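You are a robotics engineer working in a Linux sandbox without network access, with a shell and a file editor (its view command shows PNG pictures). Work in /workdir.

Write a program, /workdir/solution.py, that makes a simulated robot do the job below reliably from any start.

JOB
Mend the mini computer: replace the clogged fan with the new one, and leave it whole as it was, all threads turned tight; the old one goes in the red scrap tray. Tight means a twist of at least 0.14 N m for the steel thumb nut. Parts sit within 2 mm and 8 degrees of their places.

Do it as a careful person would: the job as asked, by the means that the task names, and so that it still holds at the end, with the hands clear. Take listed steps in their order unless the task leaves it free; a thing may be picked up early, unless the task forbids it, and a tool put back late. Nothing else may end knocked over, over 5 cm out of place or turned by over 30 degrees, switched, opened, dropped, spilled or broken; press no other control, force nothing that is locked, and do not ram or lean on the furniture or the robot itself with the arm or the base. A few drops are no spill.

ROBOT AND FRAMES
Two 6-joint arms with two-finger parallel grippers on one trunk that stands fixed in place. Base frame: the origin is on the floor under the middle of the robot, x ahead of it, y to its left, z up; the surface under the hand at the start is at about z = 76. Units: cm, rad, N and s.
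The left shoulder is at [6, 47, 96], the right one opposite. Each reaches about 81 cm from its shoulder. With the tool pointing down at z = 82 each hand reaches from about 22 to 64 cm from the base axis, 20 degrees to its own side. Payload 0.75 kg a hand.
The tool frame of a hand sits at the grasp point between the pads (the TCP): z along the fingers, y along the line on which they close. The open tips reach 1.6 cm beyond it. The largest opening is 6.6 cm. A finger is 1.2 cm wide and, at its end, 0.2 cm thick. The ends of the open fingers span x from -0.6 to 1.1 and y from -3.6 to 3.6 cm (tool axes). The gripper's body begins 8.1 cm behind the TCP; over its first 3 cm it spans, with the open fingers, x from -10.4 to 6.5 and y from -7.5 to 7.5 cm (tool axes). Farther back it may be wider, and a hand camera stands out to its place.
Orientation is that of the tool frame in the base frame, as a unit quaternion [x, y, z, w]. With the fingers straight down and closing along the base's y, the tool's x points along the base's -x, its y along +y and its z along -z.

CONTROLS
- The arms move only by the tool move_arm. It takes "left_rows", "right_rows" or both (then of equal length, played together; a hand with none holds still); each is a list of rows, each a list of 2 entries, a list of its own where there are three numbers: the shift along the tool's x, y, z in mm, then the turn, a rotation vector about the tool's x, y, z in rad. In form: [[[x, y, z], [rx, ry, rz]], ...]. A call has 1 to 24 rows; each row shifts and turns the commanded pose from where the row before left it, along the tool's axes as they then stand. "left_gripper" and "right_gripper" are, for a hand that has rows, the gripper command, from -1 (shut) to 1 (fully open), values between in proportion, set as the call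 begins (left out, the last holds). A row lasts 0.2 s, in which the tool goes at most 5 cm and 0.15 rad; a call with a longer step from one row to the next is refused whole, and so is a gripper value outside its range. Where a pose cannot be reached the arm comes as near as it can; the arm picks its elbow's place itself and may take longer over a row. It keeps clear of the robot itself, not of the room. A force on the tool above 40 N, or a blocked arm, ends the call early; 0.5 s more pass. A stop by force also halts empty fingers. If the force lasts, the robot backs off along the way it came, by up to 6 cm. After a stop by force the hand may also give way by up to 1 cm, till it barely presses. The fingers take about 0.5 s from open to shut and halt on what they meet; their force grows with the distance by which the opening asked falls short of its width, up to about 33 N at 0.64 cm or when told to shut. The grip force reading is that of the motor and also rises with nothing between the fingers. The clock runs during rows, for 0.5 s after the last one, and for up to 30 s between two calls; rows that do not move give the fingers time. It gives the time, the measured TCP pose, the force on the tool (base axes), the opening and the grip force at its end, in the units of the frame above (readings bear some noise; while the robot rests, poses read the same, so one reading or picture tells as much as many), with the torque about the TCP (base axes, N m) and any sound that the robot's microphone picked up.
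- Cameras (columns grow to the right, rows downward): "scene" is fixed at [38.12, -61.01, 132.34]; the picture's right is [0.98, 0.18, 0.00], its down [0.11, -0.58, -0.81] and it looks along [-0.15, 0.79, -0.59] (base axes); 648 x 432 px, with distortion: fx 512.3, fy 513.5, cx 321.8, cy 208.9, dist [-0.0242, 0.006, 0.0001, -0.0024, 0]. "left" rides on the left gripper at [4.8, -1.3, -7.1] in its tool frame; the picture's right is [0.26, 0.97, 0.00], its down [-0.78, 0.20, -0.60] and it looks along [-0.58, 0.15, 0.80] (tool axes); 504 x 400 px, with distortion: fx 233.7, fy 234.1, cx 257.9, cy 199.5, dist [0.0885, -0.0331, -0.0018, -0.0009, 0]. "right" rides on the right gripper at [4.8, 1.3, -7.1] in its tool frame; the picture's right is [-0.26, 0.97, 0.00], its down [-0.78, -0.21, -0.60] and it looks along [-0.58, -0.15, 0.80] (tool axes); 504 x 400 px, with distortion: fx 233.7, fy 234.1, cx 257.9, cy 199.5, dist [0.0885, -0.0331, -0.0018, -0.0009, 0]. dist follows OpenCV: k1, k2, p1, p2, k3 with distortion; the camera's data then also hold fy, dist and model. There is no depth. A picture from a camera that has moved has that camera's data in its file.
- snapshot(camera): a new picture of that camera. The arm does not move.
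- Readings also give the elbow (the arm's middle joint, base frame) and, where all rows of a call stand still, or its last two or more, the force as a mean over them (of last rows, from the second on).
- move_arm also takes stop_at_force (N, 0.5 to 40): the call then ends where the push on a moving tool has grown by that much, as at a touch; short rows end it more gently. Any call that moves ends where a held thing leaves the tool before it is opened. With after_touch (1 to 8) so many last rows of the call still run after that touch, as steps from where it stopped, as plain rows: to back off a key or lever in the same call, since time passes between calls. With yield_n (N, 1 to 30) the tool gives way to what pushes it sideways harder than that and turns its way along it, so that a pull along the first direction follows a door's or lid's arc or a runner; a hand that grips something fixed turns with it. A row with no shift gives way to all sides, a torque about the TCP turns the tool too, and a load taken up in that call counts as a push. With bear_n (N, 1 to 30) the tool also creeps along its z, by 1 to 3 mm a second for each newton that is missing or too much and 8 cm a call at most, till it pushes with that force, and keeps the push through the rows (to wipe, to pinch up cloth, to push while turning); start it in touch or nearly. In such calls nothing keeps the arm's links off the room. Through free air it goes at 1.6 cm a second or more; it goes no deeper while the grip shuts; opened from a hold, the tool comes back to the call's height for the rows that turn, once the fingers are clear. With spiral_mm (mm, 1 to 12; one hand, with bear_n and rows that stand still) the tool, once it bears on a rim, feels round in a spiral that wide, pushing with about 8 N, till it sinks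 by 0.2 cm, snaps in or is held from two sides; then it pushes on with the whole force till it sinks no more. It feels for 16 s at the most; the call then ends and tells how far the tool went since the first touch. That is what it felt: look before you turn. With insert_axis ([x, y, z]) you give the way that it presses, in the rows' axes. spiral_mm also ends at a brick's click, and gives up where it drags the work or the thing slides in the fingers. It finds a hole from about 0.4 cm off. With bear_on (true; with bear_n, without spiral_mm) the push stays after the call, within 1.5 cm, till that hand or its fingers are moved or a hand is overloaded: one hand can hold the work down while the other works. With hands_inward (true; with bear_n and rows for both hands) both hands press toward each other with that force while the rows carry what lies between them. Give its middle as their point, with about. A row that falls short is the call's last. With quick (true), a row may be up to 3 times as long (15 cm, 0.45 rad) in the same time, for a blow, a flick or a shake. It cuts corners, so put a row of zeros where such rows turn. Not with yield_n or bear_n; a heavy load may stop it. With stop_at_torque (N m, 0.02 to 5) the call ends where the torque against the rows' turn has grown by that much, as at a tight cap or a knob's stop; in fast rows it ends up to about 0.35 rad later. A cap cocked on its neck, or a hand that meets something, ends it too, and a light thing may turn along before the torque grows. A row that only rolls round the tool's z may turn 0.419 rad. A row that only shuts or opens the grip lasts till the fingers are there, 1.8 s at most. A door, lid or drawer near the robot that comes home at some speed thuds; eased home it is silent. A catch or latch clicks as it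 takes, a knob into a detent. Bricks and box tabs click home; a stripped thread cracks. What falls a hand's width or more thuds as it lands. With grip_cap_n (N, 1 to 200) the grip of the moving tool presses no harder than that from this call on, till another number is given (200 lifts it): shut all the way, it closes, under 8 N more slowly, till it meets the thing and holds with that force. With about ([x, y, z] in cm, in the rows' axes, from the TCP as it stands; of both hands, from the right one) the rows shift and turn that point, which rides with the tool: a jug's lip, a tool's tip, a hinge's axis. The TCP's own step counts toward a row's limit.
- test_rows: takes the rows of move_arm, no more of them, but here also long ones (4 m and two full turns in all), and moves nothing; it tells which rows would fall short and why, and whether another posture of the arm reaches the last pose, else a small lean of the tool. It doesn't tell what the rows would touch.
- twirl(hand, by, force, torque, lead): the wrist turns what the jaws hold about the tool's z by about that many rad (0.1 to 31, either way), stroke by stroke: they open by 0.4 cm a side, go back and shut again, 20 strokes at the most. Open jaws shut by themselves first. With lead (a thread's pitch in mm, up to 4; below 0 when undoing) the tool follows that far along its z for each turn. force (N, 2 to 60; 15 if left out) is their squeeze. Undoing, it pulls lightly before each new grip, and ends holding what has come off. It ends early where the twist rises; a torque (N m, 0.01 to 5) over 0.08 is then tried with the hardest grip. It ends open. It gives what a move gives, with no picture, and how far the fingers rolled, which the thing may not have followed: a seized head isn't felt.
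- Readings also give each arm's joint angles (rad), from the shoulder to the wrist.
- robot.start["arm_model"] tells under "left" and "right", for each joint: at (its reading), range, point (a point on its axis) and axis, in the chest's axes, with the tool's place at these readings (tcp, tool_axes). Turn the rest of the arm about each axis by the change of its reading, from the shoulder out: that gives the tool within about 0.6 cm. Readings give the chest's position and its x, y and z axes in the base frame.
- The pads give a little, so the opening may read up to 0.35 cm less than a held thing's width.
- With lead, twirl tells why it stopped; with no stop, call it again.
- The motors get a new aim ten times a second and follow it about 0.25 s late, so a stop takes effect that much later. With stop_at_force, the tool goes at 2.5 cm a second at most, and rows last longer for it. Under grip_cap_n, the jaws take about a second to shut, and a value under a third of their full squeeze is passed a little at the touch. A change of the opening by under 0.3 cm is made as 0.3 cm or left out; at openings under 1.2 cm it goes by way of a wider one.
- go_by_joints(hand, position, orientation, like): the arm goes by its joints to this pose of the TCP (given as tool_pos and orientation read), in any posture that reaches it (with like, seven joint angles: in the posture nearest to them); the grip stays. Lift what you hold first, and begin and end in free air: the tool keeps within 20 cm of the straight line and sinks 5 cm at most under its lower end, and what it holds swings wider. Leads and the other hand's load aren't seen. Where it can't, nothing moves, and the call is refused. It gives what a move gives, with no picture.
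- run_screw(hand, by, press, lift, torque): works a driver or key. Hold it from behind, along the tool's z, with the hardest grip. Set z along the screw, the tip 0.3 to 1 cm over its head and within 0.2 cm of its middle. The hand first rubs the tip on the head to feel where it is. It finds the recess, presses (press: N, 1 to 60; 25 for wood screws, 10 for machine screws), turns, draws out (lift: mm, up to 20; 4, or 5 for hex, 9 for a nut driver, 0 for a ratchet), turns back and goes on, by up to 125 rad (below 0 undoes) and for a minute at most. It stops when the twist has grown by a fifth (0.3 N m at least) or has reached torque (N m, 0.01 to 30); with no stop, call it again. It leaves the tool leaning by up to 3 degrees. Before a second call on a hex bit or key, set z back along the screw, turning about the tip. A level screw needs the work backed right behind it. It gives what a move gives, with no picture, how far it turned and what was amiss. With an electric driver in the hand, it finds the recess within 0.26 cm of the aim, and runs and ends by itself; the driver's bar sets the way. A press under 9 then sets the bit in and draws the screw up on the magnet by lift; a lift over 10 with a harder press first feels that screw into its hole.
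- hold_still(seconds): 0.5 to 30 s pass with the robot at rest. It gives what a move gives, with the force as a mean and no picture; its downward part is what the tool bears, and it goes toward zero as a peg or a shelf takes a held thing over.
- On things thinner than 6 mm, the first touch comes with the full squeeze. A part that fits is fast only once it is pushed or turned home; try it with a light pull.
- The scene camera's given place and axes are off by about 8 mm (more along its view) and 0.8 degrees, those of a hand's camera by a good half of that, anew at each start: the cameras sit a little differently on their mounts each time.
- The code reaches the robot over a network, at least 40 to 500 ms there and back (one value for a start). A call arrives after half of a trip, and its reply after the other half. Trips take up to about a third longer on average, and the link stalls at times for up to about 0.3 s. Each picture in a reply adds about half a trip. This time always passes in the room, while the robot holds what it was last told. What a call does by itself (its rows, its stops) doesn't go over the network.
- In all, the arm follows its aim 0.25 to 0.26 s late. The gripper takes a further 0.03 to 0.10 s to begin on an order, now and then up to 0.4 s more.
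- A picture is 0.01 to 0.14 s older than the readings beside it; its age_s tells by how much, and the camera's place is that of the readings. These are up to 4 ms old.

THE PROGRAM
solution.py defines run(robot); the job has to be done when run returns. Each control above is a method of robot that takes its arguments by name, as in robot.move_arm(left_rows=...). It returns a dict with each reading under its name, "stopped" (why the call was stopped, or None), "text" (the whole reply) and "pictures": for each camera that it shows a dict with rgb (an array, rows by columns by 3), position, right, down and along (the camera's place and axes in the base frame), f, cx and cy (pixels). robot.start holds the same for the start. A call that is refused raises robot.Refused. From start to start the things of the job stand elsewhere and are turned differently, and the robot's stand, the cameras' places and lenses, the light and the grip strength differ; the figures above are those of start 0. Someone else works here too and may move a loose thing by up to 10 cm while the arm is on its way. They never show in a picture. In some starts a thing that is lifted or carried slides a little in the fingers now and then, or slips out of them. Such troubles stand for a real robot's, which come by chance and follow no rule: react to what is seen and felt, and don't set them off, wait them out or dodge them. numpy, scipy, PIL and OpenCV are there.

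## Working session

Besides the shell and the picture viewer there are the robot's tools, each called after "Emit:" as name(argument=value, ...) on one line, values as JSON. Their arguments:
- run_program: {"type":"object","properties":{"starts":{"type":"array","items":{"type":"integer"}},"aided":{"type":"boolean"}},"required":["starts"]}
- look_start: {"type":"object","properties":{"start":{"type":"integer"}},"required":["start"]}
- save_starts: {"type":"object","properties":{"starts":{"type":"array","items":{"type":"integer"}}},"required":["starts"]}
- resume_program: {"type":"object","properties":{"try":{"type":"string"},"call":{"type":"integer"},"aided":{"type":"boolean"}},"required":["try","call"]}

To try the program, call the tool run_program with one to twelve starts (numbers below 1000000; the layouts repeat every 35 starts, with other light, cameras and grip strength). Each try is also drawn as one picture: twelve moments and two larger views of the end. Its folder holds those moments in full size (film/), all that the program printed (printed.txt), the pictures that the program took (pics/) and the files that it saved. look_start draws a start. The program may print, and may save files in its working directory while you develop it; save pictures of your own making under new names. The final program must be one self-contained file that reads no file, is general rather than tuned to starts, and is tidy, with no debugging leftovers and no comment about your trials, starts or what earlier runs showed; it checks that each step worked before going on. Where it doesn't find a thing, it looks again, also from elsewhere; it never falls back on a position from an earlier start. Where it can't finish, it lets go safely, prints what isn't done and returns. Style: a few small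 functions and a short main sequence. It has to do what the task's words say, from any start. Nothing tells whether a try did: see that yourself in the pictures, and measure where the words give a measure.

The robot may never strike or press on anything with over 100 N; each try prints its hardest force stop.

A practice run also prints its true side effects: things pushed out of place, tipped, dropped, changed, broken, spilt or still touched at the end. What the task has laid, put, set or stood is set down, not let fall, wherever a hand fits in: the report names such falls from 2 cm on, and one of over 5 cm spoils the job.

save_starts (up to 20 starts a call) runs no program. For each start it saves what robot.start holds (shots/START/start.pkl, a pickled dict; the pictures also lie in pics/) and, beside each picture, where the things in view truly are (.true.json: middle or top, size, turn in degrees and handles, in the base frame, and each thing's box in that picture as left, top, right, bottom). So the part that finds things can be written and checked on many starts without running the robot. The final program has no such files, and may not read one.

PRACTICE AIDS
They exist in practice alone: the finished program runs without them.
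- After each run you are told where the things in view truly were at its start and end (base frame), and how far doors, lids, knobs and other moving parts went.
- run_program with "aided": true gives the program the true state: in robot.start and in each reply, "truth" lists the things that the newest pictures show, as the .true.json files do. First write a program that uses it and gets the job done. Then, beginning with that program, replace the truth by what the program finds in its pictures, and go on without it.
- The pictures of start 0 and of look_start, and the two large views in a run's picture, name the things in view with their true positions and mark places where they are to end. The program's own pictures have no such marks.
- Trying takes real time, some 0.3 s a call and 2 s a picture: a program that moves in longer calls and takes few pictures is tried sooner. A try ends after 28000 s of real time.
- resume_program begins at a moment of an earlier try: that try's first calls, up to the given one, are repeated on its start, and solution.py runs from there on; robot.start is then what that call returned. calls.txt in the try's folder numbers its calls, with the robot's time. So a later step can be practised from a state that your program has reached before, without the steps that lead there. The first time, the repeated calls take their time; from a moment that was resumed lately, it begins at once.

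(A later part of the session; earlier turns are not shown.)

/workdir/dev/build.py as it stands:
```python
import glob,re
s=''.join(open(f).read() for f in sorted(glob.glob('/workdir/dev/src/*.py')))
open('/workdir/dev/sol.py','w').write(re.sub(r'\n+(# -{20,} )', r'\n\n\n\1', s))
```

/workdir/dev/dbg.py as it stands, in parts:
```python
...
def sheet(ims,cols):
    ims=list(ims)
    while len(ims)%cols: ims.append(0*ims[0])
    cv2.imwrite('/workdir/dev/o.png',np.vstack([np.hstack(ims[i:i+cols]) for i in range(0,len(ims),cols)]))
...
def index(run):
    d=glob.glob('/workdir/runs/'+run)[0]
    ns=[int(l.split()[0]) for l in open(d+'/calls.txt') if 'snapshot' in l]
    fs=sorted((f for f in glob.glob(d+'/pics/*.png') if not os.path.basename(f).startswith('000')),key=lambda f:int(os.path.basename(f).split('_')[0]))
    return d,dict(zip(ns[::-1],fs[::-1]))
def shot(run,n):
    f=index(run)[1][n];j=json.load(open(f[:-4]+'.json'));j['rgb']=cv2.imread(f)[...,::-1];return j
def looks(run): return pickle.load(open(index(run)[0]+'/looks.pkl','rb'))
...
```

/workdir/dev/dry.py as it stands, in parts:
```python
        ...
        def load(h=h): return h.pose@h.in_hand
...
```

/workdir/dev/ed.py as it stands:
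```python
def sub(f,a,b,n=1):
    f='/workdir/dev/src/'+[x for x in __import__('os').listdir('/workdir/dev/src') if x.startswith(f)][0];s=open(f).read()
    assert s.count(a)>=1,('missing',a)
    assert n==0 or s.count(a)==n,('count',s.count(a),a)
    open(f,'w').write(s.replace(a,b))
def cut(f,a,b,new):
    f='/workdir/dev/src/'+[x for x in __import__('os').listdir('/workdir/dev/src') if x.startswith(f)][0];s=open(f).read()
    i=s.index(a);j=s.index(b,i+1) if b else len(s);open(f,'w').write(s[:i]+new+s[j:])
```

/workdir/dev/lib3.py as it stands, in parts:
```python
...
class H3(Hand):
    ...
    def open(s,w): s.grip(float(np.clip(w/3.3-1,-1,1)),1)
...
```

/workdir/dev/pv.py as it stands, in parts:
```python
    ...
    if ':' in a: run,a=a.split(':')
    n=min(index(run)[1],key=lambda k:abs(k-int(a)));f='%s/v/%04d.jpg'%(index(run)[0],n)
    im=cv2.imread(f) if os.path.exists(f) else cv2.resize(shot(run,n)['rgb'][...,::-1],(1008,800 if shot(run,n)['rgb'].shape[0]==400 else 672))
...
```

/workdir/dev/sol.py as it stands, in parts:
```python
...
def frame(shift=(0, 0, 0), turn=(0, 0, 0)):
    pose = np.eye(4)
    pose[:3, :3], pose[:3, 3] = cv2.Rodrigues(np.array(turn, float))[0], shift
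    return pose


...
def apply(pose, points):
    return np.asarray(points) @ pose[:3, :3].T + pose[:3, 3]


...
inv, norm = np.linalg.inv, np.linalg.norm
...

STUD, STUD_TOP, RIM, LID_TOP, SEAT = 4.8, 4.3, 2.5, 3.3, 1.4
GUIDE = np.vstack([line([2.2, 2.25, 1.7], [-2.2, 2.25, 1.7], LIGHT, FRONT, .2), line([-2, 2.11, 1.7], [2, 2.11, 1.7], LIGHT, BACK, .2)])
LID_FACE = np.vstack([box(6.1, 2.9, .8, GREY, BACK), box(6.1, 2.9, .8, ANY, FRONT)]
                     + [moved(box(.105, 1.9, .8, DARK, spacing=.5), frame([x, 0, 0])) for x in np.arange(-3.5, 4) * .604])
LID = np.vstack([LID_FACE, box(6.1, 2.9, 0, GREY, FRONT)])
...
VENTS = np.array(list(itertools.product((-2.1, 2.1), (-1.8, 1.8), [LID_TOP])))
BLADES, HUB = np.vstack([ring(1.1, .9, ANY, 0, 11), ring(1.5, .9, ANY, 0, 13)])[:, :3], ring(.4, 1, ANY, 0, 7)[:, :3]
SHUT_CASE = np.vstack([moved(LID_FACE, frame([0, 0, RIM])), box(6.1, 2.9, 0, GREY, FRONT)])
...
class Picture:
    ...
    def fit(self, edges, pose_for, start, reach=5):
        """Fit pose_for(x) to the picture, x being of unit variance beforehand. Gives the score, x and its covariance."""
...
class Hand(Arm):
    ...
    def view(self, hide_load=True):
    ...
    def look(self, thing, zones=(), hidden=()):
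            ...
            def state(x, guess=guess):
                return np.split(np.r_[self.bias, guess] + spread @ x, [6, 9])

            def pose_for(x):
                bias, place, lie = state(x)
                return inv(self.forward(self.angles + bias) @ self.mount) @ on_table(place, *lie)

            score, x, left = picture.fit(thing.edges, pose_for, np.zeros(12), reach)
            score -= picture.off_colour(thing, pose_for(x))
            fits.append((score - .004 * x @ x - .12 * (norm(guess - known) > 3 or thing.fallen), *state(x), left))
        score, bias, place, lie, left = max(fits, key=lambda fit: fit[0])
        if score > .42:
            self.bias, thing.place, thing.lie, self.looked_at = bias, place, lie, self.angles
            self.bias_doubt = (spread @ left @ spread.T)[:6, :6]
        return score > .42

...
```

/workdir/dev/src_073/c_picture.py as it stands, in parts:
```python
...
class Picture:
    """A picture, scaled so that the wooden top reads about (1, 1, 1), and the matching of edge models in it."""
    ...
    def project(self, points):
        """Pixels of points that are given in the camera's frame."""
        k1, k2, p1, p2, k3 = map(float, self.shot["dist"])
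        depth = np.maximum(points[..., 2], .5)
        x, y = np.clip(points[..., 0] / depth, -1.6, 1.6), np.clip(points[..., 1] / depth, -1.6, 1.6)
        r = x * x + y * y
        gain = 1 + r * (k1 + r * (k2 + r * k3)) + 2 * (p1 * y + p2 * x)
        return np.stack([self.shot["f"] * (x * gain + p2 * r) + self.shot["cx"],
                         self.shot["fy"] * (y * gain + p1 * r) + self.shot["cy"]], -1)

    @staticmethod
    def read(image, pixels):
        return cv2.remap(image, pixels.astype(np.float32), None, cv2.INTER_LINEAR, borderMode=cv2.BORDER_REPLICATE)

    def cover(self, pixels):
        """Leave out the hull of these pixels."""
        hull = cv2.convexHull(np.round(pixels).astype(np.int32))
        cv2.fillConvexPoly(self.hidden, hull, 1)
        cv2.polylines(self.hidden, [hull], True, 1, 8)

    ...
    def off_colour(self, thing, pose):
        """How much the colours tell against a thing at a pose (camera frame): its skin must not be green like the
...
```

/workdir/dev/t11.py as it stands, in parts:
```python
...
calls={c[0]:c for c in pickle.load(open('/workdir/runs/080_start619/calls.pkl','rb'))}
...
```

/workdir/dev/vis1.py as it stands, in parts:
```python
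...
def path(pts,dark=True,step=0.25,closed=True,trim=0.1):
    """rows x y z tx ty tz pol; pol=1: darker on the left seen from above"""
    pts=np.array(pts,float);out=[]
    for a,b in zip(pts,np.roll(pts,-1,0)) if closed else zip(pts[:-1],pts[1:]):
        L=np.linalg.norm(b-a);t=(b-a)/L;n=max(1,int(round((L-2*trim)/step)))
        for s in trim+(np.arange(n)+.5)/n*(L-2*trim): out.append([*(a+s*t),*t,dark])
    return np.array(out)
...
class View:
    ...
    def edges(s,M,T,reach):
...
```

View /workdir/dev/o.png

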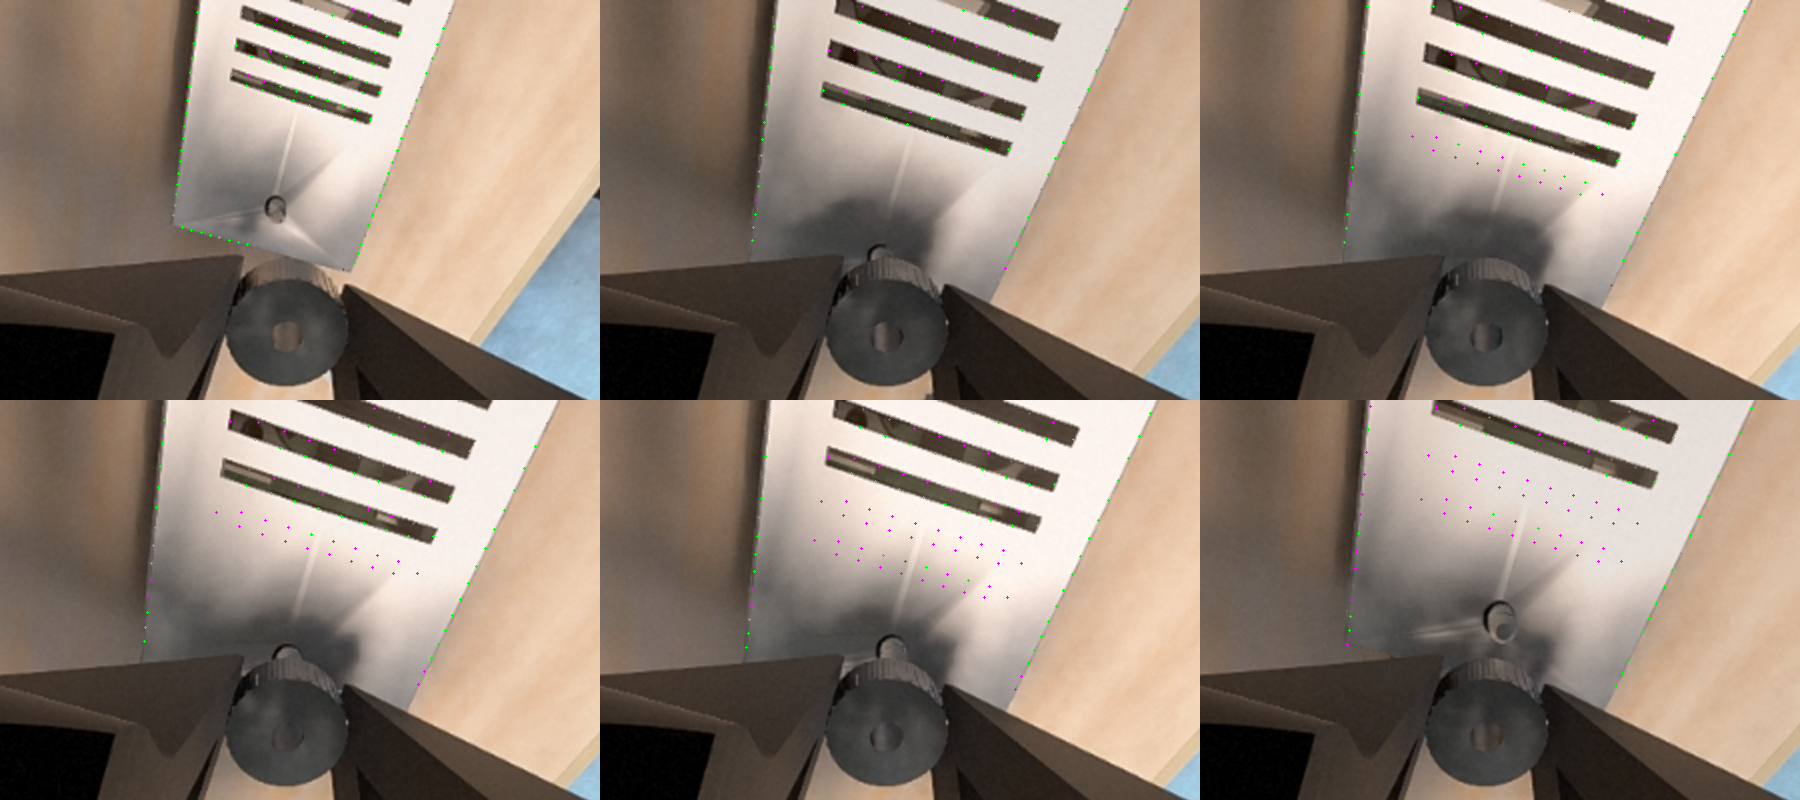

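```bash
cd /workdir/dev; sed -n 1,24p src/c_picture.py; python - <<'E'
from ed import *
sub('b','''for x in np.arange(-3.5, 4) * .604])''','''for x in np.arange(-3.5, 4) * SLOT_PITCH])''')
sub('b','''STUD, STUD_TOP, RIM, LID_TOP, SEAT = 4.8, 4.3, 2.5, 3.3, 1.4
''','''STUD, STUD_TOP, RIM, LID_TOP, SEAT, SLOT_PITCH = 4.8, 4.3, 2.5, 3.3, 1.4, .604
''')
sub('b','''BLADES, HUB =''','''VENT_ENDS = np.array([[[[end * x * SLOT_PITCH, y, LID_TOP] for y in np.linspace(-1.4, 1.4, 5)] for x in (3, 3.5, 4, 4.5, 5)] for end in (1, -1)])
BLADES, HUB =''')
sub('c','''    @staticmethod
    def response(''','''    def vents_end_right(self, thing, pose):
        """Whether a shut case at a pose (camera frame) shows its last vent slot, and none beyond it, where they should be.
        The edges alone match nearly as well a slot off."""
        if not np.array_equal(thing.edges[:len(SHUT_CASE)], SHUT_CASE):
            return False
        ends = [np.median(self.read(self.image, pixels).mean(2), axis=1) for pixels in self.project(apply(pose, VENT_ENDS))
                if not self.read(self.hidden, pixels).any()]
        return any(last < .7 * min(bar, rim) and ninth > .7 * min(rim, beyond) for bar, last, rim, ninth, beyond in ends)

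    @staticmethod
    def response(''')
sub('e','''            score -= picture.off_colour(thing, pose_for(x))
''','''            score += .15 * picture.vents_end_right(thing, pose_for(x)) - picture.off_colour(thing, pose_for(x))
''')
E
python build.py; python t11.py | grep -v "^   "; cat > t12.py <<'E'
from dbg import *
import collections,sys
from multiprocessing import Pool
def one(run):
    d=index(run)[0]
    try: calls={c[0]:c for c in pickle.load(open(d+'/calls.pkl','rb')) if c[1]=='look'};L=looks(run)
    except Exception as e: return run,{},[]
    C=collections.Counter();odd=[]
    for n,text,_,cam,T,truth in L:
        if n not in calls or n not in index(run)[1]: continue
        _,_,h,a=calls[n];th=a[0]
        if not np.array_equal(th.edges[:len(SHUT_CASE)],SHUT_CASE): continue
        p=Picture(shot(run,n));p.camera=cam;h.snapshot=lambda:p;p=h.view()
        r=tuple(int(p.vents_end_right(th,T@frame([k*.604,0,0]))) for k in (0,1,-1));C[r]+=1
        if r!=(1,0,0): odd.append((n,r,text))
    return run,dict(C),odd
if __name__=='__main__':
    runs=[os.path.basename(os.path.dirname(f)) for f in sorted(glob.glob('/workdir/runs/0[678]*/calls.pkl')) if os.path.basename(os.path.dirname(f))>='067']
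    with Pool(2) as p: R=p.map(one,runs)
    pickle.dump(R,open('t12.pkl','wb'))
    print(len(R),sum((collections.Counter(c) for _,c,_ in R),collections.Counter()))
    for run,c,odd in R:
        if odd: print(run,sum(c.values()),len(odd),[(n,''.join(map(str,r))) for n,r,t in odd][:7])
E
time python t12.py
```

```text
# ---------------------------------------------------------------- pictures

class Picture:
    """A picture, scaled so that the wooden top reads about (1, 1, 1), and the matching of edge models in it."""

    def __init__(self, shot):
        self.shot = shot
        rgb = cv2.GaussianBlur(shot["rgb"].astype(np.float32), (0, 0), .7)
        red, green, blue = rgb.reshape(-1, 3).T
        wood = (red > 1.1 * blue) & (red < 1.4 * green) & (green > .97 * blue) & (green > 50)
        self.image = rgb / (np.median(rgb.reshape(-1, 3)[wood], 0) if wood.sum() > 500 else np.float32([170, 150, 130]))
        self.hidden = np.pad(np.zeros(np.subtract(rgb.shape[:2], 6), np.uint8), 3, constant_values=1)
        self.camera = from_axes(shot["position"], shot["right"], shot["down"], shot["along"])

    def project(self, points):
        """Pixels of points that are given in the camera's frame."""
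        k1, k2, p1, p2, k3 = map(float, self.shot["dist"])
        depth = np.maximum(points[..., 2], .5)
        x, y = np.clip(points[..., 0] / depth, -1.6, 1.6), np.clip(points[..., 1] / depth, -1.6, 1.6)
        r = x * x + y * y
        gain = 1 + r * (k1 + r * (k2 + r * k3)) + 2 * (p1 * y + p2 * x)
        return np.stack([self.shot["f"] * (x * gain + p2 * r) + self.shot["cx"],
                         self.shot["fy"] * (y * gain + p1 * r) + self.shot["cy"]], -1)

479 True [35.59  6.87  1.67] tool [ 5.1  0.  11.4]
481 True [35.6   6.88  1.67] tool [ 5.02 -0.    7.37]
484 True [35.6   6.87  1.67] tool [4.98 0.04 6.54]
486 True [35.57  6.9   1.67] tool [5.4  0.   6.29]
488 True [35.53  6.89  1.67] tool [ 5.57 -0.04  6.4 ]
490 False [35.53  6.89  1.67] tool [ 6.2  -0.04  6.45]
42 Counter({(1, 0, 0): 3816, (0, 0, 0): 211, (0, 0, 1): 11, (0, 1, 0): 4, (0, 1, 1): 1})
067_start101 86 3 [(702, '000'), (713, '000'), (735, '000')]
067_start102 82 5 [(181, '000'), (190, '000'), (199, '000'), (208, '000'), (210, '000')]
067_start103 96 9 [(105, '000'), (186, '000'), (195, '000'), (197, '000'), (206, '000'), (208, '000'), (693, '000')]
067_start104 97 4 [(140, '000'), (153, '000'), (164, '000'), (173, '000')]
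067_start105 95 2 [(250, '000'), (781, '000')]
067_start107 76 19 [(191, '000'), (200, '000'), (204, '000'), (212, '000'), (221, '000'), (223, '000'), (232, '000')]
067_start108 90 30 [(233, '000'), (242, '000'), (251, '000'), (260, '000'), (269, '000'), (271, '000'), (280, '000')]
067_start98 103 1 [(17, '000')]
067_start99 89 6 [(35, '001'), (206, '000'), (217, '000'), (228, '000'), (248, '000'), (596, '000')]
071_start128 106 7 [(529, '001'), (531, '001'), (533, '001'), (551, '001'), (553, '001'), (555, '001'), (557, '001')]
071_start142 91 3 [(221, '000'), (241, '000'), (686, '000')]
071_start147 92 1 [(311, '000')]
071_start150 103 1 [(281, '000')]
071_start154 99 1 [(608, '000')]
071_start155 110 1 [(701, '000')]
071_start161 96 22 [(178, '000'), (187, '000'), (189, '000'), (198, '000'), (207, '000'), (216, '000'), (225, '000')]
071_start168 92 1 [(17, '000')]
071_start185 93 1 [(209, '000')]
071_start220 81 9 [(171, '000'), (180, '000'), (188, '000'), (197, '000'), (206, '000'), (215, '000'), (224, '000')]
071_start255 153 13 [(203, '000'), (212, '000'), (260, '000'), (262, '000'), (271, '000'), (280, '000'), (289, '000')]
072_start115 110 2 [(205, '000'), (670, '000')]
072_start163 107 9 [(17, '000'), (535, '001'), (537, '000'), (539, '000'), (585, '001'), (592, '000'), (594, '000')]
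072_start177 87 1 [(200, '000')]
072_start183 93 1 [(720, '000')]
072_start189 101 18 [(13, '011'), (195, '000'), (204, '000'), (206, '000'), (214, '000'), (223, '000'), (225, '000')]
072_start203 100 2 [(17, '000'), (21, '000')]
072_start255 101 8 [(232, '000'), (241, '000'), (250, '000'), (259, '000'), (261, '000'), (270, '000'), (272, '000')]
072_start290 127 10 [(303, '000'), (312, '000'), (314, '000'), (779, '000'), (788, '000'), (799, '000'), (810, '000')]
072_start360 127 2 [(95, '000'), (632, '010')]
074_start430 98 1 [(22, '010')]
074_start465 113 31 [(284, '000'), (286, '000'), (295, '000'), (297, '000'), (306, '000'), (315, '000'), (324, '000')]
074_start500 124 1 [(320, '000')]
080_start619 97 2 [(499, '001'), (632, '010')]
real	0m35.896s
user	0m54.727s
sys	0m3.613s
```

```bash
cd /workdir/dev; python - <<'E'
from dbg import *
ims=[]
for run,n in (('067_start99',35),('071_start128',529),('072_start163',535),('072_start189',13),('072_start360',632),('074_start430',22),('067_start108',242),('067_start107',200),('071_start161',187),('074_start465',295),('072_start255',241),('072_start290',788)):
    im=cv2.imread('%s/v/%04d.jpg'%(index(run)[0],n))[:420,200:820];im=cv2.resize(im,None,fx=.62,fy=.62,interpolation=cv2.INTER_AREA);cv2.putText(im,'%s %d'%(run[9:],n),(4,250),0,.55,(0,255,255),2);ims.append(im)
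sheet(ims,4)
E
```

```text
(no output)
```

View /workdir/dev/o.png

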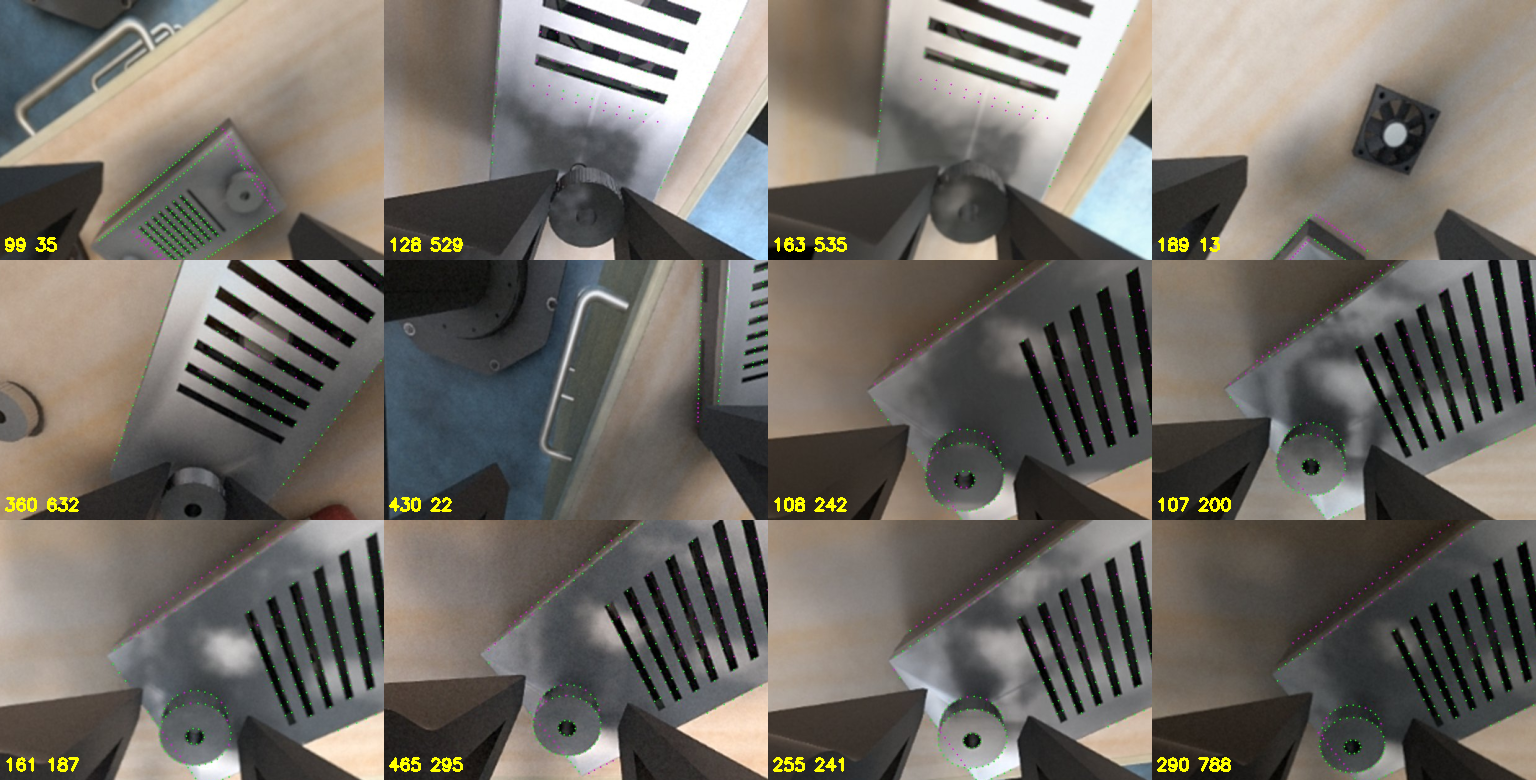

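```bash
cd /workdir/dev; python - <<'E'
from ed import *
sub('e','''            score += .15 * picture.vents_end_right(thing, pose_for(x)) - picture.off_colour(thing, pose_for(x))
            fits.append((score - .004 * x @ x - .12 * (norm(guess - known) > 3 or thing.fallen), *state(x), left))
        score, bias, place, lie, left = max(fits, key=lambda fit: fit[0])
''','''            score -= picture.off_colour(thing, pose_for(x)) + .004 * x @ x + .12 * (norm(guess - known) > 3 or thing.fallen)
            fits.append((score + .15 * picture.vents_end_right(thing, pose_for(x)), score, *state(x), left))
        _, score, bias, place, lie, left = max(fits, key=lambda fit: fit[0])
''')
E
python build.py; python t11.py | grep -v "^   "; python - <<'E'
from dbg import *
run='079_start627'
d,ix=index(run)
ts={int(l.split()[0]):float(l.split()[1]) for l in open(d+'/calls.txt') if 'snapshot' in l}
ns=[n for n in sorted(ix) if 590<ts[n]<860]
print([(n,int(ts[n])) for n in ns])
E
```

```text
479 True [35.59  6.87  1.67] tool [ 5.1  0.  11.4]
481 True [35.6   6.88  1.67] tool [ 5.02 -0.    7.37]
484 True [35.6   6.87  1.67] tool [4.98 0.04 6.54]
486 True [35.57  6.9   1.67] tool [5.4  0.   6.29]
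488 True [35.53  6.89  1.67] tool [ 5.57 -0.04  6.4 ]
490 False [35.53  6.89  1.67] tool [ 6.2  -0.04  6.45]
[(374, 602), (378, 608), (380, 610), (382, 612), (384, 614), (389, 625), (390, 625), (397, 634), (400, 637), (402, 641), (404, 642), (406, 644), (408, 646), (412, 653), (414, 656), (416, 658), (417, 659), (419, 660), (421, 663), (431, 673), (433, 675), (435, 678), (437, 679), (439, 681), (441, 683), (443, 685), (450, 692), (452, 695), (454, 697), (463, 706), (465, 709), (467, 710), (469, 712), (478, 722), (480, 724), (482, 726), (494, 743), (495, 743), (501, 751), (504, 754), (506, 757), (508, 759), (512, 766), (514, 770), (515, 770), (517, 772), (519, 774), (531, 791), (535, 797), (537, 801), (539, 803), (541, 805), (547, 817), (549, 819), (550, 819), (552, 821), (554, 823), (557, 826), (559, 828), (561, 830), (563, 832), (567, 837), (570, 842), (572, 845), (574, 847), (576, 849), (578, 851), (581, 857)]
```

```bash
cd /workdir/dev; python pv.py .5 4 crop=200,0,900,520 079_start627:408 417 421 431 441 450 463 478 482 508 515 519; sed -n '421,431p' ../runs/079_start627/calls.txt | tr '\n' ';'; sed -n '519,531p' ../runs/079_start627/calls.txt | tr '\n' ';'; grep -n "def press" -A16 src/d_arm.py
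```

```text
421 663.1 s snapshot;422 665.5 s move_arm;423 666.4 s move_arm;424 667.4 s move_arm;425 668.4 s move_arm;426 669.4 s move_arm;427 670.3 s move_arm;428 671.3 s move_arm;429 672.3 s move_arm;430 673.4 s move_arm;431 673.5 s snapshot;519 774.7 s snapshot;520 776.9 s move_arm;521 777.9 s move_arm;522 778.9 s move_arm;523 779.9 s move_arm;524 780.8 s move_arm;525 781.8 s move_arm;526 782.8 s move_arm;527 783.8 s move_arm;528 786.0 s move_arm;529 787.7 s move_arm;530 791.5 s move_arm;531 791.6 s snapshot;147:    def press(self, force):
148-        """Bear down with about this force (N) at the pose last asked for."""
149-        aim = self.wanted + self.slack[:, 0] - self.chain(self.wanted)[1][2] * force / 100 / STIFFNESS
150-        self.send(self.rows([aim, aim]), aim)
151-
152-    def relax(self):
153-        self.wanted = self.angles.copy()
154-        self.press(0)
155-
156-    def roll(self, by, step=.41, **options):
157-        """Turn the wrist alone; counterclockwise from above is positive."""
158-        count, change = int(abs(by) / step) + 1, np.r_[np.zeros(5), self.spin * by]
159-        self.wanted = self.wanted + change
160-        return self.send([[[0, 0, 0], [0, 0, -by / count]]] * count + [STILL], self.aim + change, **options)
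161-
162-    def wind_up(self, by):
163-        """Roll as little as need be to leave the wrist room for a turn."""
```

View /workdir/dev/o.png

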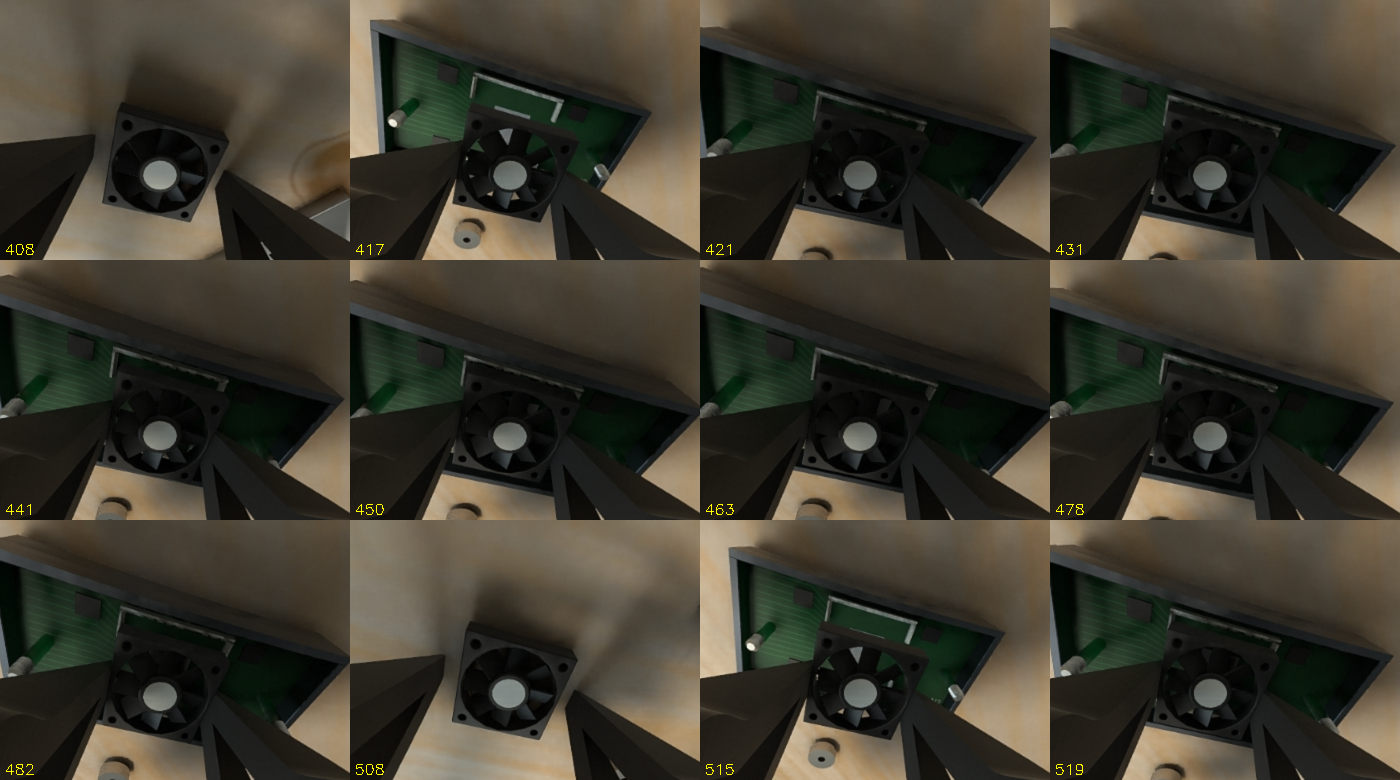

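```bash
cd /workdir/dev; cp sol.py /workdir/solution.py; cp sol.py cand_081.py; diff good_076.py sol.py | grep '^[<>]' | cut -c1-170
```

```text
< STUD, STUD_TOP, RIM, LID_TOP, SEAT = 4.8, 4.3, 2.5, 3.3, 1.4
> STUD, STUD_TOP, RIM, LID_TOP, SEAT, SLOT_PITCH = 4.8, 4.3, 2.5, 3.3, 1.4, .604
<                      + [moved(box(.105, 1.9, .8, DARK, spacing=.5), frame([x, 0, 0])) for x in np.arange(-3.5, 4) * .604])
>                      + [moved(box(.105, 1.9, .8, DARK, spacing=.5), frame([x, 0, 0])) for x in np.arange(-3.5, 4) * SLOT_PITCH])
> VENT_ENDS = np.array([[[[end * x * SLOT_PITCH, y, LID_TOP] for y in np.linspace(-1.4, 1.4, 5)] for x in (3, 3.5, 4, 4.5, 5)] for end in (1, -1)])
>     def vents_end_right(self, thing, pose):
>         """Whether a shut case at a pose (camera frame) shows its last vent slot, and none beyond it, where they should be.
>         The edges alone match nearly as well a slot off."""
>         if not np.array_equal(thing.edges[:len(SHUT_CASE)], SHUT_CASE):
>             return False
>         ends = [np.median(self.read(self.image, pixels).mean(2), axis=1) for pixels in self.project(apply(pose, VENT_ENDS))
>                 if not self.read(self.hidden, pixels).any()]
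>         return any(last < .7 * min(bar, rim) and ninth > .7 * min(rim, beyond) for bar, last, rim, ninth, beyond in ends)
> 
<             score -= picture.off_colour(thing, pose_for(x))
<             fits.append((score - .004 * x @ x - .12 * (norm(guess - known) > 3 or thing.fallen), *state(x), left))
<         score, bias, place, lie, left = max(fits, key=lambda fit: fit[0])
>             score -= picture.off_colour(thing, pose_for(x)) + .004 * x @ x + .12 * (norm(guess - known) > 3 or thing.fallen)
>             fits.append((score + .15 * picture.vents_end_right(thing, pose_for(x)), score, *state(x), left))
>         _, score, bias, place, lie, left = max(fits, key=lambda fit: fit[0])
<     so a second map, void, keeps what does not look bare from the other side."""
>     so a second map, void, keeps what does not look bare from the other side. A third, leeway, is the distance to clutter."""
>         self.leeway = self.depth(self.bare)
>         self.leeway = self.depth(np.any([self.bare, *(self.distance(thing) < 1.2 for thing in things)], 0))
>     def crowding(self, hand, pose, opening):
>         """By how much the fingers come too close to clutter."""
>         middles, radii = hand.spheres(pose, opening)
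>         return max(0, 1 - (self.top.at(self.top.leeway, middles[None, :4]) - radii[:4]).min())
> 
<         return 6 * norm(pose[:2, 2]) + 4 * max(0, 1.5 - clearance) - pose[0, 0]
>         crowding = 0 if thing is self.case else self.crowding(hand, pose, thing.size[1] + 1.5)
>         return 6 * norm(pose[:2, 2]) + 4 * max(0, 1.5 - clearance) + 4 * crowding - pose[0, 0]
>     """A hand that does not reach the tray sets the fan down: to take it again more aslant if that will do, else for the other hand."""
<     for _ in range(5):
>     for tries in range(5):
<             bench.pass_on(fan, bench.nearest_hand(tray))
>             again = hand and not tries and any(into_tray(hand, hold)[0] < np.inf for hold in fan.grasps)
>             bench.pass_on(fan, hand if again else bench.nearest_hand(tray))
```

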